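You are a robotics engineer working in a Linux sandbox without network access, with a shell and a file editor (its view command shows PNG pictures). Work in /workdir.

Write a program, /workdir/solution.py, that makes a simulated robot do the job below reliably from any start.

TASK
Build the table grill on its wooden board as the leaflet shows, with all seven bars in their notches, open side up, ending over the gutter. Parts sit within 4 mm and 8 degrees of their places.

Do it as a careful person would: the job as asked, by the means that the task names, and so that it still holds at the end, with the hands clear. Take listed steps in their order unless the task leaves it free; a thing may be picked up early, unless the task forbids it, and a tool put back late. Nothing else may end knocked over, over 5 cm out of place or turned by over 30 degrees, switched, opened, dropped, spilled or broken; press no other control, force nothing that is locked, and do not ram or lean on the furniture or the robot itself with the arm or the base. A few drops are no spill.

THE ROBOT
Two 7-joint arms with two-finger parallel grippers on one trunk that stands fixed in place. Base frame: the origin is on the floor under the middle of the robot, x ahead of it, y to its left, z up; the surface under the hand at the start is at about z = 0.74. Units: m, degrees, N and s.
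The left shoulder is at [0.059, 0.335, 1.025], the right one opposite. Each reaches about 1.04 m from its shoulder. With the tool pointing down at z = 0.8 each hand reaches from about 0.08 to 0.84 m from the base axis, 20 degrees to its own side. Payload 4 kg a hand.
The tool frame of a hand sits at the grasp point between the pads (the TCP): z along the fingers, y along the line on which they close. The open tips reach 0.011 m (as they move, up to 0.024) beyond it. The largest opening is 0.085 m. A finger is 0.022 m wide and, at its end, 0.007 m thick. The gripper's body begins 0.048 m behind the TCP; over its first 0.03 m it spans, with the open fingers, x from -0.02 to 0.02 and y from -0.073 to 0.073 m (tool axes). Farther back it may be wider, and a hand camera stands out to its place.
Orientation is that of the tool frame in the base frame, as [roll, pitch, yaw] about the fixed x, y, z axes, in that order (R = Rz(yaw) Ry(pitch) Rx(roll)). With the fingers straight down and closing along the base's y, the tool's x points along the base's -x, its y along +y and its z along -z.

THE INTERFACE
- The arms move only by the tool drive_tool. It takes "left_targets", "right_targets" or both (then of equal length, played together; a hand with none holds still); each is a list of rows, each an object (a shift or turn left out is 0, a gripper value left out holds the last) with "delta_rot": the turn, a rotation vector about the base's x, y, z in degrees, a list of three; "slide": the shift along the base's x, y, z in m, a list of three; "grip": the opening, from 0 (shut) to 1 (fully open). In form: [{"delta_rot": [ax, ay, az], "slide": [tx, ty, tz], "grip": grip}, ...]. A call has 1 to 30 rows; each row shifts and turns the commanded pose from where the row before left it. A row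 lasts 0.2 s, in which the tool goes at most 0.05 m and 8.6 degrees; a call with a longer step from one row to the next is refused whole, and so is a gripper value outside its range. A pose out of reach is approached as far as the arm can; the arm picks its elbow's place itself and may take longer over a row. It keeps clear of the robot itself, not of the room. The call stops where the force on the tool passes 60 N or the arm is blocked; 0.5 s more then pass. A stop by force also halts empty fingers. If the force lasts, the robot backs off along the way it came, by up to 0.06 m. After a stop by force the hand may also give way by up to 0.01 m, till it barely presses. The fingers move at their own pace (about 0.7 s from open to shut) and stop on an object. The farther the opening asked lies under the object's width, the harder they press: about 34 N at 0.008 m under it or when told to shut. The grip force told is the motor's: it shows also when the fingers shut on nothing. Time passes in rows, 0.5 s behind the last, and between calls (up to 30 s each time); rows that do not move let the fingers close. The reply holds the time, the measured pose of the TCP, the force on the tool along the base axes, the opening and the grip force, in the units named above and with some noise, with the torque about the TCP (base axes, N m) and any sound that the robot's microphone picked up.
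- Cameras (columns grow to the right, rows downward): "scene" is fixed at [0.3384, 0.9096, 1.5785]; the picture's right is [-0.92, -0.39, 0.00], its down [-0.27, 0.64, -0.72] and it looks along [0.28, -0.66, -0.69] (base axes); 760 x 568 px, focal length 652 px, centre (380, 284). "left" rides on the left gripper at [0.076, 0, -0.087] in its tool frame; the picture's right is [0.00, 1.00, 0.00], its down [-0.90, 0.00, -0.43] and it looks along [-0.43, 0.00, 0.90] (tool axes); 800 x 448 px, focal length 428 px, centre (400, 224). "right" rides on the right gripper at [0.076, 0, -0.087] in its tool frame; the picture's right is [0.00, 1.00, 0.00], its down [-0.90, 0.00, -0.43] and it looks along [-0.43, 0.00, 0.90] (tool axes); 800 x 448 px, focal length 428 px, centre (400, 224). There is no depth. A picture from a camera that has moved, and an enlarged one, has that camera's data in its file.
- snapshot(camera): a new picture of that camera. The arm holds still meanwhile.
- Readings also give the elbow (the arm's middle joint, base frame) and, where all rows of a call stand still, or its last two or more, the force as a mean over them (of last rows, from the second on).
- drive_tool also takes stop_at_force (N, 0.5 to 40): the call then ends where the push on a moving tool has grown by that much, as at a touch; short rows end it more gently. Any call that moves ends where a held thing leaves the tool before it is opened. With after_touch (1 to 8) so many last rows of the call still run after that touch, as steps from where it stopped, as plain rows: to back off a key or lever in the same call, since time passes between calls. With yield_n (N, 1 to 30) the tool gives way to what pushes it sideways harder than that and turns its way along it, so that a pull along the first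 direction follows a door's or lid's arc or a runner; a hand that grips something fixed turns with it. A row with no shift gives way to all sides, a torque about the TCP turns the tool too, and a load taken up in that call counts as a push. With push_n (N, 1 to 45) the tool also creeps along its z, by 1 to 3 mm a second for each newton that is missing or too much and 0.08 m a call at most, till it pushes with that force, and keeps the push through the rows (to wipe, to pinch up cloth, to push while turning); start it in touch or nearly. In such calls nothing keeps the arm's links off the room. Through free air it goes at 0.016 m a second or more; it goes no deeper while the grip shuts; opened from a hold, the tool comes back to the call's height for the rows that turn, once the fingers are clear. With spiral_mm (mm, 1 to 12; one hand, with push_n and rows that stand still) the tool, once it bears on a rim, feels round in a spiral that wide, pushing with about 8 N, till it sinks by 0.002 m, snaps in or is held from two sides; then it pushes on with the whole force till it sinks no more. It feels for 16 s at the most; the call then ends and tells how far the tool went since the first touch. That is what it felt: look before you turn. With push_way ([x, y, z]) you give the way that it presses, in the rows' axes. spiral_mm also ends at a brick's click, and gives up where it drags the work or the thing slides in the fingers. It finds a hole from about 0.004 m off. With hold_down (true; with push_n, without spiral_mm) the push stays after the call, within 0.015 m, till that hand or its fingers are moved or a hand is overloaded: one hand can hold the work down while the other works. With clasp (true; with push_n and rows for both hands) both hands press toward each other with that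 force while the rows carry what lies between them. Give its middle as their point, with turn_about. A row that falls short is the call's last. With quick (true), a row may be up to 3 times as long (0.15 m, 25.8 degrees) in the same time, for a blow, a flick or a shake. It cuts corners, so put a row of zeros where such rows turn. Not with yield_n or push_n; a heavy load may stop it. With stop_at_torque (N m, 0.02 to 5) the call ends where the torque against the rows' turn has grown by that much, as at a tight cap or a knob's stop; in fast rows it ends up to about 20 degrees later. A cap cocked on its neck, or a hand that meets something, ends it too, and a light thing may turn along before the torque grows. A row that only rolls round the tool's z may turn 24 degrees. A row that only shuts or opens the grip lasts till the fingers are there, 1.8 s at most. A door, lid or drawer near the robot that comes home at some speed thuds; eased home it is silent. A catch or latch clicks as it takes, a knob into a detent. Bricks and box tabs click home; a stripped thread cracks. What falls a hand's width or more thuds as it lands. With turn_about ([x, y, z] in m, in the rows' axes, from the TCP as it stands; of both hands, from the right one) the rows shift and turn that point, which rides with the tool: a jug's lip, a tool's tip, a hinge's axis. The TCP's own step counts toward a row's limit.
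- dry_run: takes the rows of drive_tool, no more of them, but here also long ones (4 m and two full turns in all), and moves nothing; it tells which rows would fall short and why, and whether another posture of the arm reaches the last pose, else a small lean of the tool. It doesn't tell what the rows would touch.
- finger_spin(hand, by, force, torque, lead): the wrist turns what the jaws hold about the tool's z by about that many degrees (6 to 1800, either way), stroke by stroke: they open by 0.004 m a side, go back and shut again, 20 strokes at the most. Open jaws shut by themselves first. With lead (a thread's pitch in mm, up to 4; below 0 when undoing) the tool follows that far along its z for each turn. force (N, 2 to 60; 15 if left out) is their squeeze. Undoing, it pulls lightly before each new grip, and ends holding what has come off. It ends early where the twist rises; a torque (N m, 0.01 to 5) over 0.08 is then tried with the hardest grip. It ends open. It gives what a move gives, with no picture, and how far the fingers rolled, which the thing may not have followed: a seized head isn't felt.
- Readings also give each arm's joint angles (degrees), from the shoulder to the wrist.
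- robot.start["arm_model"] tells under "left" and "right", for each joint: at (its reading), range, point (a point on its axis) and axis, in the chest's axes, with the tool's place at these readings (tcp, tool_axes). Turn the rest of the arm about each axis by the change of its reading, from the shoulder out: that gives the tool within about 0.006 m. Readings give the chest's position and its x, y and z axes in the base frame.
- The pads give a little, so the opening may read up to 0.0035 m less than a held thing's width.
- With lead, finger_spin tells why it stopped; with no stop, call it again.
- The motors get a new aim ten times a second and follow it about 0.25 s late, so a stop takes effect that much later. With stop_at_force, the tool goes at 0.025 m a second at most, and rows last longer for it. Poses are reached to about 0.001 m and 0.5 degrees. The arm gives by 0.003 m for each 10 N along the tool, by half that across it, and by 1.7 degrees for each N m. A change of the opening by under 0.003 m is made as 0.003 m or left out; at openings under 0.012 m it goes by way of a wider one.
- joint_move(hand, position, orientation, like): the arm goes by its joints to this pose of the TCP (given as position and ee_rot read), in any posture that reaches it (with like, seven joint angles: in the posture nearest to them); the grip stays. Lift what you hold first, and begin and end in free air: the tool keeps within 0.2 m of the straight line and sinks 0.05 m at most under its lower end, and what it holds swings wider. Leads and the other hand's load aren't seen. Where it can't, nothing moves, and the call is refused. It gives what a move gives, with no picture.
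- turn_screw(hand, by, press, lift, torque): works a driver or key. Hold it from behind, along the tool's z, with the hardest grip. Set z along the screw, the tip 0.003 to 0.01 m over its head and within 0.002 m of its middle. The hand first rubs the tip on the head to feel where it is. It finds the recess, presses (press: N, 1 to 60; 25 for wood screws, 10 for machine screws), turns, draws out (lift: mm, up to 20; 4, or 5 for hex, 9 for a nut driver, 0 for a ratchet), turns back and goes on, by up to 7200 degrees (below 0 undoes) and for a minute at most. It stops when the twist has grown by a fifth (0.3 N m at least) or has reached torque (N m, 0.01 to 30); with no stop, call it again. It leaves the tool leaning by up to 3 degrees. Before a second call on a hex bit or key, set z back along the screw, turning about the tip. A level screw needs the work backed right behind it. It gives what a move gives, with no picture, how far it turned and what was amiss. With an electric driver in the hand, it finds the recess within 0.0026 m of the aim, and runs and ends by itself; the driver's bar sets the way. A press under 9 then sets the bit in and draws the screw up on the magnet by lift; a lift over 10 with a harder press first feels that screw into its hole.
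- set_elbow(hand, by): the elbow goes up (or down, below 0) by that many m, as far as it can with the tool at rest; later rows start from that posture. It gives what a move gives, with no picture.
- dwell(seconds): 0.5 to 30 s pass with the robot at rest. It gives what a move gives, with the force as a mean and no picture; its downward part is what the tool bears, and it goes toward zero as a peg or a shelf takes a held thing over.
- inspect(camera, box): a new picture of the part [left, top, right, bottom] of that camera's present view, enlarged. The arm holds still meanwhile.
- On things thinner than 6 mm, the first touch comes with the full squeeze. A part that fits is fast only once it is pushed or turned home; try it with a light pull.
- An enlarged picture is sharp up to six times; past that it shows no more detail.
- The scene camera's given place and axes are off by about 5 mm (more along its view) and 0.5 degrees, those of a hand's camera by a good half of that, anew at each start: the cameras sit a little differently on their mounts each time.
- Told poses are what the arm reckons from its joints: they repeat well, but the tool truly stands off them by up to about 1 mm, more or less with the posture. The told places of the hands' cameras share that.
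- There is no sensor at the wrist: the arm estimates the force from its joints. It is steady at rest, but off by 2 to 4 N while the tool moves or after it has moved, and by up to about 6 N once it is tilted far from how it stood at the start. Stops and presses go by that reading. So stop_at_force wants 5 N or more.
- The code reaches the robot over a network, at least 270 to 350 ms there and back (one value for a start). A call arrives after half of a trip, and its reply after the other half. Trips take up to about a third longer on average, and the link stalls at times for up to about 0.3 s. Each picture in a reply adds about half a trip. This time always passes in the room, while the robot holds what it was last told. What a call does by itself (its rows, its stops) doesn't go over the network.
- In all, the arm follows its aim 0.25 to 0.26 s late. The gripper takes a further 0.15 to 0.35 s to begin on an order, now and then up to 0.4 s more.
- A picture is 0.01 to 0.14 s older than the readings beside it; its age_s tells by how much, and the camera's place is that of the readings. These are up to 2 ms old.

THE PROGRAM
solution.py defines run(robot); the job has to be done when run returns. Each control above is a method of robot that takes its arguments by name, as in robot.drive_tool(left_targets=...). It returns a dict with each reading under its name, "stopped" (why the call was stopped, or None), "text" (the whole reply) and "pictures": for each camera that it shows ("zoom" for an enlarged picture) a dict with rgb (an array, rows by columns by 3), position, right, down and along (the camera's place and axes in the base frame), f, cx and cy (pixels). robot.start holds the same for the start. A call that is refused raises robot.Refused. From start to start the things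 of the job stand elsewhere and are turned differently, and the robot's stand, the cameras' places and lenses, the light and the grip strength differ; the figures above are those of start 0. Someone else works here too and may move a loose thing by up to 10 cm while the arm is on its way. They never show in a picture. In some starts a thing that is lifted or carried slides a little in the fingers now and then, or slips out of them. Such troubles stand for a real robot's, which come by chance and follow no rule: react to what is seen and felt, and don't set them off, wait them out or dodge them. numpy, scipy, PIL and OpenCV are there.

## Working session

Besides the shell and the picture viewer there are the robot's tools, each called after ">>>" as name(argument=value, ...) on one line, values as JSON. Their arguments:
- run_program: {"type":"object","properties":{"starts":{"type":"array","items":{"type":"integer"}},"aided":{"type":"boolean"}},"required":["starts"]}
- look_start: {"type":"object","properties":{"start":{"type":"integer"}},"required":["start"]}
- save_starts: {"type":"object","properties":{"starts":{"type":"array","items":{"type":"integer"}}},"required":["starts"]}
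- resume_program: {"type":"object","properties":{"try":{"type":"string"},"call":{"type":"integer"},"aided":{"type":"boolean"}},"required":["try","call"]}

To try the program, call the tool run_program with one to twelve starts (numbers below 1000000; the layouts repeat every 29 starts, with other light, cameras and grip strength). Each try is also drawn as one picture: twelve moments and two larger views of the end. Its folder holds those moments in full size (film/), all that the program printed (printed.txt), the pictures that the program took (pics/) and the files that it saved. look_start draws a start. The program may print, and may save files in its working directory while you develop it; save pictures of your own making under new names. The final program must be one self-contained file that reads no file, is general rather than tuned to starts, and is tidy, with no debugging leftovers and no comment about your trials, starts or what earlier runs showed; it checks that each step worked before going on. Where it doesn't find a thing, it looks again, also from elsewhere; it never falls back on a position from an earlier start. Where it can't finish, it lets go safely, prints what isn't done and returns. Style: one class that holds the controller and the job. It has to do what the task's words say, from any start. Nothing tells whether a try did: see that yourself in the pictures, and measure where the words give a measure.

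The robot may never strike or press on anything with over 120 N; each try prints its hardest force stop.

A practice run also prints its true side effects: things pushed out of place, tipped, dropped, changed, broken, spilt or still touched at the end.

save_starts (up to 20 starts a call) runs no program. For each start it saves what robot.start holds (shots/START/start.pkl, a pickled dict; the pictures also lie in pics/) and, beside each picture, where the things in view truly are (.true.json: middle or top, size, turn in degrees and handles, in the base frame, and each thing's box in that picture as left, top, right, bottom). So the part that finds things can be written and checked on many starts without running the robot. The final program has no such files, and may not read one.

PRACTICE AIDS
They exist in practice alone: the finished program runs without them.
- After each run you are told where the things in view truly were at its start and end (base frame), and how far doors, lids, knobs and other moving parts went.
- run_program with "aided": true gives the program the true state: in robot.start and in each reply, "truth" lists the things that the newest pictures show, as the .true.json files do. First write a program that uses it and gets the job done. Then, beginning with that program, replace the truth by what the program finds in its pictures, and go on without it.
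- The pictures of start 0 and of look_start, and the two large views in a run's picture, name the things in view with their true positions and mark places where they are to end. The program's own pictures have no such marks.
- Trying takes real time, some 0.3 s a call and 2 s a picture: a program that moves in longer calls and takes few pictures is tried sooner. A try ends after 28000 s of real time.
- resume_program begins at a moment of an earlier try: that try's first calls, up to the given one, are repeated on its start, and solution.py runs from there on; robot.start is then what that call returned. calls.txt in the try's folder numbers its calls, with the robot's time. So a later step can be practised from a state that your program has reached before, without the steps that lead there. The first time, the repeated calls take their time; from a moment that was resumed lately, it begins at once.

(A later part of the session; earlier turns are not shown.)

```bash
cd /workdir; cp -r src tmp/src027; for s in 52 81 110; do echo == $s; grep -n -B4 "TROUBLE" runs/027_start$s/log.txt | cut -c1-190 | sed 's/err ([^)]*)//'; grep "PLAN gutter\|PLAN rail" runs/027_start$s/log.txt | cut -c1-210; done
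```

```text
== 52
175- 280.7    drive l [650.0 626.0 784.3|-179.8 0.1 -14.6] n1  w 22.7 F [-0.5  1.5  1.2]    
176- 282.3   drive l [650.0 626.2 784.6|-179.8 0.1 -14.5]  w 2.7 F [-0.5  1.4  1. ]    
177- 284.3   drive l [650.6 625.9 814.6|-179.9 0.3 -14.5] n4  w 3.2 F [-0.7  0.4 -5.8]    
178- 284.3  PLACE
179: 287.6     TROUBLE in drive : the fingers are empty
--
302- 501.8    drive l [605.7 258.1 775.0|179.8 20.1 -0.4] n1  w 15.2 F [ 0.5 -1.6  2.2]    
303- 503.2   drive l [605.6 258.0 774.9|179.8 20.1 -0.3]  w 2.7 F [ 0.3 -1.6  2.1]    
304- 505.1   drive l [605.5 258.3 805.4|179.8 20.1 -0.4] n4  w 2.7 F [ 0.7 -0.2 -1.7]    
305- 505.1  PLACE
306: 509.1     TROUBLE in drive : the fingers are empty
--
426- 670.6     fit#55 gutter held q 0.72 w 0.61 base 0.68 (-0.2 0.2 -0.1|-0.6 2.8 -0.0) TRUE(0 -5 3 h4) own (-0.2 0.0 0.1|0.0 -0.0 -0.0) far (-0.3 -1.0 -1.4|0.0 0.0 -0.2) -0.2 [605.8 55.1 83
427- 670.6   held [26.3 -10.9 26.6|178.9 25.8 -1.4] goal [597.0 68.6 866.0|-179.5 25.9 -94.7]
428- 670.6   MISFIT gutter False [0.6 -1.1 2.7|-0.4 -2.9 0.1]
429- 674.7   drive l [595.6 70.0 915.8|-179.9 23.0 -94.8] n5  w 2.7 F [ 0.4  0.3 -3.7]    
430: 674.7   TROUBLE in place : the gutter does not go into its seat
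--
744-1204.2   drive r [636.0 -490.9 775.6|179.9 -10.0 -10.9] n8  w 36.5 F [-0.5 -0.6  1.2] 10    
745-1205.7   drive r [636.0 -490.9 775.7|179.9 -10.0 -10.9]  w 16.0 F [-0.6 -0.4  2.3]    
746-1207.5   drive r [636.0 -491.1 805.4|179.9 -10.0 -10.9] n4  w 16.0 F [ 0.8 -0.7 -1.5]    
747-1207.5  PLACE
748:1211.1     TROUBLE in drive : the fingers are empty
 442.1  PLAN gutter cost 10.3 seat None part [992.0 274.3 740.0|0.0 0.0 100.0] take left [959.2 323.0 772.2|144.6 8.2 94.2] 2.5 15.5 put left [673.7 281.8 776.0|180.0 10.0 -0.0] 14.5 meet False held [-46.6 11.8
 488.0  PLAN gutter cost 2.1 seat 0 part [620.0 270.0 740.0|0.0 0.0 180.0] take left [607.3 258.3 775.0|180.0 20.0 -0.0] 2.5 15.5 put left [595.0 69.1 866.0|180.0 20.0 -93.6] 14.5 meet False held [23.9 -11.7 28
 544.1  PLAN gutter cost 2.1 seat 0 part [620.7 267.9 740.0|0.1 0.2 -0.1] take left [608.1 256.1 775.1|-179.9 20.2 -0.1] 2.5 15.5 put left [594.8 69.4 866.0|180.0 20.0 -93.5] 14.5 meet False held [23.9 -11.7 28
 726.7  PLAN gutter cost 2.5 seat 0 part [593.3 284.6 739.7|-0.2 -0.0 43.4] take left [580.4 256.3 774.7|179.8 20.0 43.4] 2.5 15.5 put left [597.0 85.6 866.0|180.0 20.0 -93.8] 14.5 meet False held [39.0 -11.7 2
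 784.5  PLAN rail cost 4.3 seat 0 part [781.1 -270.9 748.0|0.0 0.0 107.7] take right [772.4 -243.6 791.1|180.0 -30.0 -72.3] 4 24 put right [744.3 18.1 876.9|173.1 -29.8 89.7] 8 meet False held [3.3 0.0 51.7|180
 839.2  PLAN rail cost 3.0 seat 1 part [826.7 -256.4 748.0|0.0 0.0 107.7] take right [821.1 -251.6 787.0|-172.6 -19.8 -74.9] 4 24 put right [653.0 47.0 873.3|-180.0 -20.0 86.2] 16 meet False held [-7.5 0.0 39.1
== 81
363- 609.5   drive l [587.0 -169.4 772.9|179.9 -10.0 1.8] n9  w 36.3 F [-0.7  0.   1.5] 10  q [ 48  68   6  41   2  64 -49]  
364- 610.7    drive l [587.1 -169.4 773.5|179.8 -10.0 1.8] n1  w 36.3 F [-0.7  0.1  1.6]    
365- 612.0    drive l [587.1 -168.3 773.5|179.8 -10.0 1.8] n1  w 36.3 F [-1.  -0.8  0.7]    
366- 613.6   drive l [587.1 -168.3 773.5|179.8 -10.1 1.8]  w 16.1 F [-0.2  0.2  1. ]    
367: 617.1    TROUBLE in drive : the fingers are empty
 348.7  PLAN gutter cost 10.3 seat None part [992.1 276.0 740.0|0.0 0.0 100.4] take left [959.0 324.5 772.2|144.6 8.2 94.6] 2.5 15.5 put left [673.7 291.8 776.0|180.0 10.0 0.0] 14.5 meet False held [-46.6 11.7 
 396.4  PLAN gutter cost 2.1 seat 0 part [620.0 280.0 740.0|0.0 0.0 0.0] take left [607.3 268.3 775.0|180.0 20.0 0.0] 2.5 15.5 put left [596.3 68.1 866.0|-180.0 20.0 -93.5] 14.5 meet False held [23.9 -11.7 28.6
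 436.1  PLAN rail cost 4.3 seat 0 part [781.5 -270.0 748.0|0.0 0.0 107.7] take right [772.8 -242.6 791.1|180.0 -30.0 -72.3] 4 24 put right [744.4 17.4 876.9|173.1 -29.8 89.9] 8 meet False held [3.3 0.0 51.7|180
 489.6  PLAN rail cost 3.0 seat 1 part [827.2 -255.4 748.0|0.0 0.0 107.7] take right [821.7 -250.6 787.0|-172.6 -19.8 -74.8] 4 24 put right [653.1 46.1 873.3|180.0 -20.0 86.5] 16 meet False held [-7.5 0.0 39.1|
== 110
359- 622.0   drive l [586.5 -169.2 844.2|179.9 -10.2 2.2]  w 36.4 F [0.  0.4 0.2]    
360- 624.6   drive l [586.9 -168.6 813.4|179.9 -10.2 1.7] n7  w 36.4 F [-0.7 -0.2  0.1] 10    
361- 627.3   drive l [587.5 -167.9 773.8|179.8 -9.7 1.7] n8  w 36.4 F [-0.3 -1.2  1. ] 10    
362- 628.5    drive l [586.6 -169.2 773.6|179.8 -9.7 1.7] n1  w 36.4 F [-0.6 -0.7  0.2]    
363: 630.0    TROUBLE in drive : the fingers are empty
 366.0  PLAN gutter cost 10.3 seat None part [992.2 275.2 740.0|0.0 0.0 100.3] take left [959.2 323.8 772.2|144.6 8.2 94.5] 2.5 15.5 put left [673.7 291.8 776.0|180.0 10.0 0.0] 14.5 meet False held [-46.6 11.7 
 412.5  PLAN gutter cost 2.1 seat 0 part [620.0 280.0 740.0|0.0 0.0 0.0] take left [607.3 268.3 775.0|180.0 20.0 0.0] 2.5 15.5 put left [595.5 68.1 866.0|-180.0 20.0 -93.5] 14.5 meet False held [23.9 -11.7 28.6
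 453.2  PLAN rail cost 4.3 seat 0 part [780.7 -270.9 748.0|0.0 0.0 107.6] take right [772.0 -243.6 791.1|180.0 -30.0 -72.4] 4 24 put right [744.2 17.7 876.9|173.1 -29.8 90.1] 8 meet False held [3.3 0.0 51.7|180
 506.4  PLAN rail cost 3.0 seat 1 part [826.4 -256.3 748.0|0.0 0.0 107.6] take right [820.8 -251.5 787.0|-172.6 -19.8 -74.9] 4 24 put right [652.8 46.5 873.3|180.0 -20.0 86.6] 16 meet False held [-7.5 0.0 39.1|
```

```bash
cd /workdir; for s in 81 110; do echo == $s; grep "HUNT#\|PLAN bar" runs/027_start$s/log.txt | cut -c1-200 | head -5; done; ./lg 027 52 544 676 150 | grep "fit#\|MISFIT\|HUNT#" | cut -c1-150;  ./lg 027 52 726 780 150 | grep "fit#\|MISFIT\|HUNT#"
```

```text
== 81
 540.6  PLAN bar cost 2.2 seat 0 part [613.6 -129.8 740.0|0.0 0.0 3.1] take left [598.3 -130.6 769.7|180.0 -10.0 3.1] 16 24 put left [682.8 149.7 889.7|180.0 -10.0 -3.4] 28 meet False held [9.9 0.0 31
 590.7  PLAN bar cost 3.2 seat 1 part [603.7 -167.9 740.0|0.0 0.0 1.8] take left [587.7 -168.4 773.6|180.0 -10.0 1.8] 16 36 put left [680.7 116.1 893.6|180.0 -10.0 -3.4] 23 meet False held [9.9 0.0 35
 656.0     HUNT#54 bar ev 563 q 0.57 w 0.45 [603.0 -168.0 739.3|0.6 0.0 2.2] TRUE(-0 -1 1 h-0) around [ 603.18 -168.1   741.16] cpu 9.3
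 656.0  PLAN bar cost 3.4 seat 1 part [603.0 -168.0 739.3|0.6 0.0 2.2] take left [594.5 -168.7 773.8|-179.4 -20.0 2.0] 16 36 put left [688.2 116.1 894.4|180.0 -20.0 -3.5] 23 meet False held [-3.8 -0.0
 720.4  PLAN bar cost 3.1 seat 2 part [630.3 -315.6 740.0|0.0 0.0 175.0] take right [638.8 -316.3 774.4|180.0 20.0 -5.0] 16 36 put right [686.0 82.7 894.4|-180.0 20.0 176.5] 23 meet False held [3.8 0.
== 110
 553.7  PLAN bar cost 2.1 seat 0 part [613.0 -130.5 740.0|0.0 0.0 3.2] take left [609.7 -130.7 769.7|180.0 -10.0 3.2] 16 24 put left [694.6 149.3 889.7|180.0 -10.0 -3.3] 28 meet False held [-1.9 0.0 2
 608.2  PLAN bar cost 3.2 seat 1 part [603.1 -168.4 740.0|0.0 0.0 1.8] take left [587.1 -168.9 773.6|180.0 -10.0 1.8] 16 36 put left [680.2 116.5 893.6|180.0 -10.0 -3.4] 23 meet False held [9.9 0.0 35
 669.6     HUNT#54 bar ev 626 q 0.53 w 0.44 [643.7 -130.2 740.3|-0.5 0.0 2.0] TRUE(0 0 -0 h-0) around [ 602.45 -168.73  741.16] cpu 9.2
 669.6  PLAN bar cost 3.9 seat 1 part [628.8 -316.0 740.0|0.0 0.0 175.0] take right [649.3 -317.8 774.4|180.0 20.0 -5.0] 16 36 put right [675.5 117.1 894.4|-180.0 20.0 176.6] 23 meet False held [-7.5 
 734.6  PLAN bar cost 3.2 seat 2 part [633.1 -377.9 740.0|0.0 0.0 -0.7] take right [641.7 -378.0 774.4|180.0 20.0 -0.7] 16 36 put right [685.3 83.5 894.4|180.0 20.0 176.7] 23 meet False held [3.8 0.0 
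 544.1 HUNT#36 gutter ev 641 q 0.68 w 0.56 [620.7 267.9 740|0.1 0.2 -0.1] TRUE(0 0 0 h-1) around [618.52 269.29 740. ] cpu 4.9
 563.6 fit#37 gutter q 0.86 w 0.76 (-5.2 -0.7 -1.5|-0.2 -1.3 -0.2) [615.8 267.2 738.5|-0.1 -1.2 -0.3] TRUE(5 1 2 h-4)
 580 fit#38 gutter held q 0.72 w 0.63 base 0.71 (1.2 -0.1 0.4|-1 -1.8 -0.3) TRUE(0 -5 3 h-3)
 584.5 fit#39 gutter held q 0.67 w 0.59 base 0.71 (0.3 0.1 0.1|-0.3 -0.2 0.1) TRUE(-1 -4 3 h0)
 590.9 fit#40 gutter held q 0.73 w 0.60 base 0.69 (0 0 0|-0.4 1.6 0) TRUE(-0 -4 4 h4)
 590.9 MISFIT gutter False [1.2 0.2 1.4|-0.4 -2.1 0.1]
 595.1 fit#41 gutter held q 0.74 w 0.67 base 0.71 (0.3 0.2 0.1|0 -1.2 -0.1) TRUE(-0 -4 3 h2)
 599.8 fit#42 gutter held q 0.70 w 0.61 base 0.70 (0.3 0.1 0.1|0 -0.3 0.1) TRUE(-0 -4 4 h0)
 608.8 fit#43 gutter held q 0.70 w 0.63 base 0.67 (-0.1 0 -0.1|0.9 1.7 0.3) TRUE(-1 -4 3 h4)
 608.8 MISFIT gutter False [1.3 -0.4 2|1.1 -2.2 -0.8]
 612.9 fit#44 gutter held q 0.73 w 0.65 base 0.71 (-0.1 0.1 -0.1|0.5 0.1 -0.2) TRUE(-0 -4 3 h2)
 617.6 fit#45 gutter held q 0.74 w 0.68 base 0.69 (0.5 0 0.2|-0.9 -0.4 -0.6) TRUE(-0 -3 3 h0)
 625.1 fit#46 gutter held q 0.67 w 0.61 base 0.68 (-0.3 0.3 -0.3|0.4 2.1 0.3) TRUE(-0 -4 3 h3)
 625.1 MISFIT gutter False [3.4 -0.3 1.9|0.3 -2.4 -0.2]
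 629.1 fit#47 gutter held q 0.70 w 0.62 base 0.70 (-0.1 0.2 -0.2|0.4 0.1 -0.2) TRUE(-0 -4 2 h3)
 633.6 fit#48 gutter held q 0.71 w 0.59 base 0.69 (0.3 0 0.1|-0.3 -0.3 -0.2) TRUE(-0 -5 4 h2)
 639.6 fit#49 gutter held q 0.81 w 0.79 base 0.67 (0.1 0.3 0.3|0.2 -0.2 0.3) TRUE(0 -4 3 h-2)
 639.6 MISFIT gutter False [-3.2 -0.7 -3|-0.1 0.7 -0.1]
 643.8 fit#50 gutter held q 0.73 w 0.62 base 0.70 (-0.5 -0.1 -0.1|0.1 0.3 -0.3) TRUE(0 -4 3 h1)
 648.3 fit#51 gutter held q 0.72 w 0.60 base 0.70 (0.3 0 0.1|-0.3 -0.2 -0.1) TRUE(0 -4 3 h1)
 655.9 fit#52 gutter held q 0.84 w 0.76 base 0.67 (-0.2 0.1 -0.1|0.2 1.3 0.4) TRUE(1 -4 3 h5)
 655.9 MISFIT gutter False [0.7 0.5 1.5|0.2 -1.9 0]
 659.9 fit#53 gutter held q 0.67 w 0.60 base 0.71 (-0.5 0 0|-0.2 0.3 -0.2) TRUE(0 -4 3 h3)
 664.6 fit#54 gutter held q 0.65 w 0.58 base 0.69 (0 -0.1 0|0.2 -0.2 -0.2) TRUE(0 -4 3 h2)
 670.6 fit#55 gutter held q 0.72 w 0.61 base 0.68 (-0.2 0.2 -0.1|-0.6 2.8 0) TRUE(0 -5 3 h4)
 670.6 MISFIT gutter False [0.6 -1.1 2.7|-0.4 -2.9 0.1]
 726.7 HUNT#56 gutter ev 537 q 0.65 w 0.60 [593.3 284.6 739.7|-0.2 0 43.4] TRUE(-0 -2 0 h-0) around [590.67 280.08 740. ] cpu 5.1
 748.8 fit#57 gutter q 0.77 w 0.71 (1 -0.3 -1.2|-0.6 0.4 -0.2) [594.2 284.2 738.5|-0.3 0.7 43.3] TRUE(-1 -1 2 h-3)
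 766.5 fit#58 gutter held q 0.75 w 0.65 base 0.71 (-0.6 0.2 -0.1|-0.3 -0.1 0) TRUE(0 1 0 h0)
 771.3 fit#59 gutter held q 0.71 w 0.64 base 0.70 (-0.1 0.1 0|-1 0.1 -0.4) TRUE(-0 0 0 h1)
 778.6 fit#60 gutter held q 0.78 w 0.75 base 0.68 (-0.1 0.1 0.2|0.8 -0.3 0.3) TRUE(1 0 0 h-2)
 778.6 MISFIT gutter True [0 -0.6 0|0.4 0.5 -0.5]
```

```bash
cd /workdir && wc -l src/*.py && grep -n "def size_up" -A60 src/p*.py | head -120
```

```text
   74 src/p0_head.py
  214 src/p1_shapes.py
  242 src/p2_vision.py
  304 src/p3_find.py
  317 src/p4_arms.py
  672 src/p5_job.py
 1823 total
src/p5_job.py:481:    def size_up(self, part, take):
src/p5_job.py-482-        """Looks at the whole part, and then from above the grasp; checks and corrects the part's pose."""
src/p5_job.py-483-        hand, wide = take.hand, max(take.opening, 45)
src/p5_job.py-484-        rise = next((z for z in np.arange(0.07, 0.2, 0.01) if room_for(shift(z=z) @ take.tool, wide, self.things) >= 0.012), 0.2)
src/p5_job.py-485-        whole = viewpoint(hand, middle_of(part.kind, part.pose), 0.24 if part.kind == "leg" else 0.31, -UP, take.tool)
src/p5_job.py-486-        views = []
src/p5_job.py-487-        for pose, opening in ((whole, 85), (shift(z=rise) @ take.tool, wide)):
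src/p5_job.py-488-            self.travel(hand, pose, opening)
src/p5_job.py-489-            views.append(self.look(hand))
src/p5_job.py-490-        upright = part.kind == "leg" and abs(part.pose[2, 2]) > 0.9
src/p5_job.py-491-        askew = spread(z=1.5, roll=1.5, pitch=1.5) * part.fallen
src/p5_job.py-492-        seen = self.refit(views, part, spread(2.5, 2.5, yaw=0 if upright else 1.5) + askew)
src/p5_job.py-493-        if seen.quality < 0.42 or seen.weakest < 0.2:
src/p5_job.py-494-            part.fallen = part.fallen or self.setbacks > 1
src/p5_job.py-495-            raise RuntimeError(f"the {part.kind} is not where it was")
src/p5_job.py-496-        part.pose = seen.pose
src/p5_job.py-497-        if part.kind == "bar" and self.falls and not part.fallen:
src/p5_job.py-498-            part.fallen = best_side(views, "bar", part.pose, self.others(part)).pose[:3, 2] @ part.pose[:3, 2] < 0.9
src/p5_job.py-499-            if part.fallen:
src/p5_job.py-500-                raise RuntimeError("the bar lies on another side")
src/p5_job.py-501-
src/p5_job.py-502-    def pick(self, part, take):
src/p5_job.py-503-        hand, grasp = take.hand, inverse(part.pose) @ take.tool
src/p5_job.py-504-        self.park(OTHER[hand])
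src/p5_job.py-505-        self.size_up(part, take)
src/p5_job.py-506-        goal = part.pose @ grasp
src/p5_job.py-507-        self.grip(hand, take.opening)
src/p5_job.py-508-        for rise in (0.04, 0):
src/p5_job.py-509-            if self.move(hand, within_reach(hand, shift(z=rise) @ goal), 0.005, stop_at_force=10):
src/p5_job.py-510-                part.fallen = True
src/p5_job.py-511-                raise RuntimeError(f"the hand met something on its way to the {part.kind}")
src/p5_job.py-512-        self.settle(hand, goal)
src/p5_job.py-513-        self.hold = SimpleNamespace(**vars(take), part=part, origin=goal @ take.held)
src/p5_job.py-514-        self.grip(hand, 0)
src/p5_job.py-515-        self.check_hold()
src/p5_job.py-516-        self.move(hand, within_reach(hand, shift(z=0.03) @ self.tool(hand)), 0.008)
src/p5_job.py-517-        self.check_hold()
src/p5_job.py-518-
src/p5_job.py-519-    def lose_hold(self):
src/p5_job.py-520-        """Notes that the held part has left the hand, and about where."""
src/p5_job.py-521-        hold, self.hold = self.hold, None
src/p5_job.py-522-        hold.part.pose, hold.part.fallen = self.tool(hold.hand) @ hold.held, True
src/p5_job.py-523-
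src/p5_job.py-524-    def let_go(self, opening):
src/p5_job.py-525-        hand = self.hold.hand
src/p5_job.py-526-        self.lose_hold()
src/p5_job.py-527-        self.grip(hand, opening)
src/p5_job.py-528-        self.move(hand, within_reach(hand, shift(z=0.06) @ self.tool(hand)), 0.01)
src/p5_job.py-529-
src/p5_job.py-530-    def set_down(self, pose, opening):
src/p5_job.py-531-        """Lowers the held part to this pose until it touches, and lets go of it."""
src/p5_job.py-532-        hold = self.hold
src/p5_job.py-533-        self.bring(shift(z=0.03) @ pose)
src/p5_job.py-534-        self.move(hold.hand, shift(z=-0.003) @ pose @ inverse(hold.held), 0.003, stop_at_force=7)
src/p5_job.py-535-        self.let_go(opening)
src/p5_job.py-536-
src/p5_job.py-537-    def receive(self, put):
src/p5_job.py-538-        """Closes the other hand on the held part, with the grasp that it needs."""
src/p5_job.py-539-        hold, hand = self.hold, put.hand
src/p5_job.py-540-        part, tool = hold.part, self.tool(hold.hand)
src/p5_job.py-541-        part.pose = tool @ hold.held
```

```bash
cd /workdir && sed -n 1,340p src/p5_job.py
```

```text
# ---------------------------------------------------------------- the job

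STEPS = dict(leg=4, pan=1, ember=1, gutter=1, rail=2, bar=7)
SEATS = dict(leg=[shift(x * MM, y * MM, 0.044) for x, y in HOLES], pan=[shift(z=0.064)], ember=[shift(z=0.003)],
             gutter=[shift(0, -0.0946, 0.027)], rail=[shift(0, y, 0.03) for y in (0.048, -0.048)],
             bar=[shift(x * MM, -0.009, 0.056) @ turn("z", 90) for x in NOTCHES])
ENTRY = dict(leg=0.012, pan=0.012, ember=0.005, gutter=0.012, rail=0.012, bar=0.009)
PLAY = dict(leg=(1, 1), pan=(1.5, 1.5), ember=(2, 2), gutter=(3, 1), rail=(1.5, 1), bar=(0, 1.5))
ENDS = dict(leg=box(0, 0, 0, 0, -32, 0), pan=box(-105, 105, -60, 60, 0, 0), ember=box(-85, 85, -42, 42, 0, 0),
            gutter=box(-111, 111, -13, 13, 0, 0), rail=box(-123, 123, 0, 0, 8, 8), bar=box(-60, 60, -4, 4, 0, 0))
ENDS = {kind: points * MM for kind, points in ENDS.items()}
# Which side of a fallen gutter is open shows only when its wall is pinched, so each setback tries the next of these rolls.
GUTTER_ROLLS = (0, 0, 0, 90, -90, 0, 180, 90, -90, 0, 90, -90)
MOST_SETBACKS = len(GUTTER_ROLLS)


class GrillBuilder:
    """Drives the two arms and builds the grill.

    A step that does not work raises RuntimeError. That is a setback: the robot lays down what it holds,
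    looks over the table again and goes on from what it finds.
    """

    def __init__(self, robot):
        self.robot, self.state = robot, robot.start
        self.mounts = {hand: MOUNT for hand in HANDS}
        self.things, self.area, self.falls, self.toured = [], None, {}, False
        self.parked, self.hold, self.skew, self.setbacks = set(), None, LEVEL, 0

    # ------------------------------------------------------------ moving

    def tool(self, hand):
        angles = self.state[hand + "_ee_rot"]
        return frame(self.state[hand + "_position"], Rotation.from_euler("xyz", angles, degrees=True).as_matrix())

    def opening(self, hand):
        return self.state[hand + "_opening"] / MM

    def joints(self, hand):
        return self.state[hand + "_joint angles"]

    def posture(self, hand):
        return to_posture(hand, self.tool(hand), self.joints(hand)[6])

    def drive(self, paths, opening=None, **options):
        """Leads the hands through their poses. With options that ask for a stop at a touch, tells if it came."""
        rows = {hand: rows_along(self.tool(hand), path) for hand, path in paths.items()}
        count = max(map(len, rows.values())) + 1
        for own in rows.values():
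            own += [dict(slide=[0, 0, 0]) for _ in range(count - len(own))]
            if opening is not None:
                own[0]["grip"] = min(opening / 85, 1)
        for first in range(0, count, 30):
            self.state = self.robot.drive_tool(**{hand + "_targets": own[first:first + 30] for hand, own in rows.items()},
                                               **options)
            stopped = self.state["stopped"]
            if stopped and "left the tool" in stopped:
                self.state = self.robot.dwell(seconds=1)
            if self.hold and self.opening(self.hold.hand) < 1.3:
                self.lose_hold()
                raise RuntimeError("the fingers are empty")
            if stopped and not options:
                raise RuntimeError(stopped)
            if stopped:
                return True
        return False

    def off(self, hand, goal):
        """How far the tool is from a pose: in mm, with a degree counted as 2 mm."""
        here = self.tool(hand)
        return max(np.linalg.norm((goal - here)[:3, 3]) / MM, 2 * np.linalg.norm(rotation_between(here, goal)))

    def move(self, hand, goal, step=0.02, opening=None, **options):
        """A straight move."""
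        path = between(self.posture(hand), to_posture(hand, goal, self.joints(hand)[6]), step, 5.0)
        return self.drive({hand: path}, opening, **options)

    def settle(self, hand, goal):
        """Takes out what is left between the tool and a near pose, as far as the arm's fineness allows."""
        for _ in range(3):
            here = self.tool(hand)
            slide, spin = (goal - here)[:3, 3], rotation_between(here, goal)
            slide, spin = slide * (np.abs(slide) > (0.55 * MM, 0.55 * MM, 0.8 * MM)), spin * (np.abs(spin) > 0.4)
            if not slide.any() and not spin.any():
                break
            self.move(hand, frame(here[:3, 3] + slide, twist(np.r_[slide, spin * DEG])[:3, :3] @ here[:3, :3]), 0.005)
        if self.off(hand, goal) > 4:
            raise RuntimeError(f"the {hand} hand does not get to its place")

    def stroke(self, hand, height, step, **options):
        """Goes straight up or down to this height."""
        return self.move(hand, shift(z=height - self.tool(hand)[2, 3]) @ self.tool(hand), step, **options)

    def grip(self, hand, opening):
        self.drive({hand: []}, opening)

    def route(self, hand, goal, opening=None, hold=None):
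        """The lowest way up, across and down that keeps the hand clear of all things.

        What it holds is kept clear as well, wherever along its length the fingers have caught it.
        """
        start, end = self.posture(hand), to_posture(hand, goal)
        obstacles = self.others(hold and hold.part)
        shapes = [(gripper_shape(round(each)), LEVEL) for each in {self.opening(hand), opening} - {None}]
        if hold:
            solid = SOLIDS[hold.part.kind]
            shapes += [(solid, hold.held @ shift(0.8 * way * solid.high[0], 0, -0.01)) for way in (-1, 1)]
        for height in np.arange(min(start[2], end[2]), 1.3, 0.015):
            a, b = (np.r_[ends[:2], max(height, ends[2]), ends[3:]] for ends in (start, end))
            across = [within_reach(hand, pose) for pose in between(a, b, 0.035, 7.0)]
            if all(lowest(shape, pose @ held) > TABLE + 0.025
                   and all(gap(shape, pose @ held, SOLIDS[thing.kind], thing.pose, 0.025) >= 0.025 for thing in obstacles)
                   for pose in [from_posture(a)] + across for shape, held in shapes):
                break
        up, down = ([within_reach(hand, pose) for pose in between(*ends, 0.025)] if abs(ends[0][2] - ends[1][2]) > MM else []
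                    for ends in ((start, a), (b, end)))
        return up + across + down

    def travel(self, hand, goal, opening=None, hold=None):
        """Goes to a pose over everything on the table, with the part that the hand holds."""
        self.parked.discard(hand)
        goal = within_reach(hand, goal)
        for attempt in range(3):
            if attempt == 2 or self.wrist_flipped(hand):
                self.unwind(hand)
            self.drive({hand: self.route(hand, goal, opening, hold)}, opening)
            self.raise_elbow(hand)
            if self.off(hand, goal) < 6:
                return
        raise RuntimeError(f"the {hand} hand does not get to its place")

    def raise_elbow(self, hand):
        """Brings an elbow that has wandered to one side back to the top."""
        way = unit(wrist_of(hand, self.tool(hand)))
        elbow = self.state[hand + "_elbow"] - SHOULDER[hand]
        elbow -= (elbow @ way) * way
        if np.linalg.norm(elbow) > 0.1 and unit(elbow) @ unit(UP - way[2] * way) < np.cos(35 * DEG):
            self.robot.set_elbow(hand=hand, by=0.2)
            self.drive({hand: []})

    def wrist_flipped(self, hand):
        return abs(self.joints(hand)[4]) > 90 and self.joints(hand)[5] < 0

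    def unwind(self, hand):
        """Takes the hand up, and the arm by its joints back to an easy posture."""
        self.move(hand, within_reach(hand, shift(z=max(1.08 - self.tool(hand)[2, 3], 0)) @ self.tool(hand)))
        self.state = self.robot.joint_move(hand=hand, position=[0.5, 0.33 * SIDE[hand], 1.1], orientation=[180, 0, 0],
                                           like=[0, 30, 0, 60, 0, 90, 0])

    def park(self, hand):
        """Takes the hand aside, to where its camera watches the grill."""
        if hand not in self.parked:
            middle, side = self.one("board").pose[:3, 3], SIDE[hand]
            eye = (max(middle[0] - 0.1, 0.52), side * max(0.38, side * middle[1] + 0.45), TABLE + 0.46)
            self.travel(hand, aimed(eye, middle + 0.08 * UP, (0, side, 0)), 85)
            self.parked.add(hand)

    # ------------------------------------------------------------ looking

    def view_of(self, hand, picture):
        view = make_view(picture, self.tool(hand) @ self.mounts[hand])
        view.hand, view.tool, view.opening = hand, self.tool(hand), self.opening(hand)
        view.blockers = [(gripper_shape(round(self.opening(each)), each != hand), self.tool(each)) for each in HANDS]
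        return view

    def look(self, hand):
        return self.view_of(hand, self.robot.snapshot(camera=hand)["pictures"][hand])

    def watch(self, hand):
        """An enlarged view of the grill from the parked hand."""
        return self.view_of(hand, self.robot.inspect(camera=hand, box=[200, 112, 600, 336])["pictures"]["zoom"])

    def one(self, kind):
        return next((thing for thing in self.things if thing.kind == kind), None)

    def others(self, *things):
        return [other for other in self.things if all(other is not thing for thing in things)]

    def fit_fingers(self, views):
        """Finds how each camera sits on its hand, from where it sees the finger pads."""
        for hand in HANDS:
            pads = LEVEL
            for search in (True, False):
                terms = [(view, shape, lambda x, seen=inverse(MOUNT) @ pads: seen @ twist(x), [(cover, view.tool @ pads)])
                         for view in views if view.hand == hand for shape, cover in [pads_shape(round(view.opening, 1))]]
                bare = [(SimpleNamespace(**{**vars(view), "blockers": [], "eye": view.tool @ MOUNT}), *rest)
                        for view, *rest in terms]
                pads = pads @ twist(fit(bare, spread(4, 3, 4, 0.2, 0.15, 0.2), search))
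            self.mounts[hand] = inverse(pads) @ MOUNT
        for view in views:
            view.eye = view.tool @ self.mounts[view.hand]

    def fit_skews(self, views, things):
        """Turns each camera about its fingertips until all views agree on where these things are."""
        def skew(x, hand):
            first = 3 * HANDS.index(hand)
            return twist(np.r_[0, 0, 0, x[first:first + 3]])

        def place(x, k):
            return things[k].pose @ twist((x[6 + 3 * k], x[7 + 3 * k], 0, 0, 0, x[8 + 3 * k]))

        terms = [(view, SHAPES[thing.kind],
                  lambda x, view=view, k=k: inverse(view.tool @ skew(x, view.hand) @ self.mounts[view.hand]) @ place(x, k),
                  outlines(self.others(thing))) for view in views for k, thing in enumerate(things)]
        x = fit(terms, np.r_[np.full(6, 0.4 * DEG), np.tile((2 * MM, 2 * MM, DEG), len(things))], False)
        for hand in HANDS:
            self.mounts[hand] = skew(x, hand) @ self.mounts[hand]
        for view in views:
            view.eye = view.tool @ self.mounts[view.hand]

    def tour(self):
        """Pictures of the whole table from above, from other places after each setback."""
        views = []
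        self.parked.clear()
        for hand in filter(self.wrist_flipped, HANDS):
            self.unwind(hand)
        back, aside = ((0, 0), (0, 0), (0.05, 0.09), (0.05, -0.09))[self.setbacks % 4]
        for far, left, right in ((0, 0.42, -0.14), (1, 0.42, -0.12), (1, 0.14, -0.42), (0, 0.14, -0.42)):
            x, lean = (0.72, -32) if far else (0.59, 0)
            goals = {hand: from_posture(np.array((x - back, y + aside, 1.055, 0, lean, 180)))
                     for hand, y in zip(HANDS, (left, right))}
            self.drive({hand: self.route(hand, goal, 85) for hand, goal in goals.items()}, 85)
            for hand in HANDS:
                self.raise_elbow(hand)
            views += [self.look(hand) for hand in HANDS]
        return views

    def refit(self, views, thing, sigma, search=True):
        """Fits a thing again near its known pose; sigma holds along and about the base's axes."""
        return fit_pose(views, SHAPES[thing.kind], thing.pose, sigma, outlines(self.others(thing)),
                        frame(middle_of(thing.kind, thing.pose)), search)

    def survey(self):
        """Finds the grill as far as it is built, and all the things that lie around it."""
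        views, first, self.toured = [], not self.toured, True
        if first:
            views = [self.view_of(hand, self.robot.start["pictures"][hand]) for hand in HANDS]
            self.drive({hand: [] for hand in HANDS}, 20)
            narrow = [self.look(hand) for hand in HANDS]
        views += self.tour()
        if first:
            self.fit_fingers(views + narrow)
        for view in views:
            view.clues = clue_maps(view)
        self.find_grill(views)
        fallen = [part for part in self.loose() if part.fallen]
        self.things = self.others(*fallen)
        for part in fallen:
            self.falls[part.kind] = middle_of(part.kind, part.pose)
            self.hunt(part.kind, self.falls[part.kind])
        known = self.grill() + [part for part in self.loose() if part.fallen]
        earlier, self.things = self.others(*known), known
        for kinds in (("pan", "leaflet"), ("ember", "gutter", "block", "full_rack" if self.lacking("rail") else "rack"),
                      ("rail", "bar", "leg")):
            wanted = {kind: self.lacking(kind) for kind in kinds}
            self.things = self.things + find(views, wanted, self.things, earlier=earlier)
            self.find_racked_rails(views)
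        for thing in self.others(*known):
            thing.pose = self.refit(views, thing, spread(1.5, 1.5, yaw=0.7), False).pose
        if self.area is None:
            self.area = table_area(views, self.things)
        for kind in STEPS:
            for place in (self.one("board").pose[:3, 3], self.falls.get(kind)):
                if self.lacking(kind) and place is not None and not first:
                    self.hunt(kind, place)
        if any(map(self.lacking, STEPS)) and self.setbacks < 3:
            raise RuntimeError("a part is missing")

    def hunt(self, kind, place):
        """Looks from four sides for a part that has fallen near this place."""
        ground = relief(self.things, *(middle + CELL * np.arange(-25, 26) for middle in place[:2]))
        place = np.r_[place[:2], min(ground.mean(), TABLE + 0.12)]
        hand, views = HANDS[int(place[1] < 0)], []
        self.park(OTHER[hand])
        for bearing in np.arange(0, 360, 90) + 30 * self.setbacks:
            way = turn("yz", (24, bearing))[:3, :3] @ -UP
            self.travel(hand, viewpoint(hand, place, 0.34, way, self.tool(hand)), 85)
            views.append(self.look(hand))
        seats = self.free_seats(kind) if kind == self.to_do()[0] else []
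        seen = find_fallen(views, kind, self.things, place, [self.seat_pose(kind, seat) for seat in seats],
                           [GUTTER_ROLLS[self.setbacks]] * (kind == "gutter"))
        if seen.quality > 0.42 and seen.evidence > 20:
            part = thing_at(kind, seen.pose)
            part.fallen = True
            self.things.append(part)
            for seat in seats:
                if self.sits(part, seat, 0.0025):
                    self.take_as_seated(part, seat)

    def lacking(self, kind):
        return STEPS.get(kind, 1) - sum(thing.kind == kind for thing in self.things)

    def find_grill(self, views):
        """Checks that the grill stands where it stood, or else finds it by its board or its pan."""
        kind, height = ("board", 0.0) if "pan" in self.to_do() else ("pan", SEATS["pan"][0][2, 3])
        base = self.one(kind)
        seen = base and self.refit(views, base, spread(3, 3, yaw=1.5))
        if not seen or seen.quality < 0.4:
            found = find(views, {kind: 1}, [], height)
            if not found:
                raise RuntimeError(f"the grill's {kind} is not to be seen")
            seen = found[0]
            if kind == "board" and seen.pose[0, 1] < 0:
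                seen.pose = seen.pose @ turn("z", 180)
        if not base:
            self.things = [seen]
            self.fit_skews(views, self.things)
            seen.pose = self.refit(views, seen, spread(1.5, 1.5, yaw=0.7), False).pose
            return
        motion = seen.pose @ inverse(base.pose)
        for thing in self.grill():
            thing.pose = motion @ thing.pose

    def find_racked_rails(self, views):
        rack = self.one("full_rack")
        if rack:
            rack.kind = "rack"
            rails = [thing_at("rail", rack.pose @ shift(0, y, 0.008)) for y in (0.024, -0.024)]
            for rail in rails:
                seen = fit_pose(views, SHAPES["rail"], rail.pose, spread(3, 1, yaw=0.4), outlines(self.things))
                rail.pose, rail.score = seen.pose, seen.quality
            rails.sort(key=lambda rail: -rail.score)
            self.things += [rail for rail in rails[:self.lacking("rail")] if rail.score > max(0.3, 0.6 * rails[0].score)]

    # ------------------------------------------------------------ the grill

    def base_for(self, kind):
        return self.one("board" if kind in ("leg", "pan") else "pan")

    def seat_pose(self, kind, seat):
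        return self.base_for(kind).pose @ SEATS[kind][seat]

    def grill(self):
        return [thing for thing in self.things if thing.kind == "board" or thing.seat is not None]

    def gauge(self, hand, part, sigmas, pivot, held, skew=None):
        """Measures a part against the grill with both cameras, and puts the grill where this hand finds it.
```

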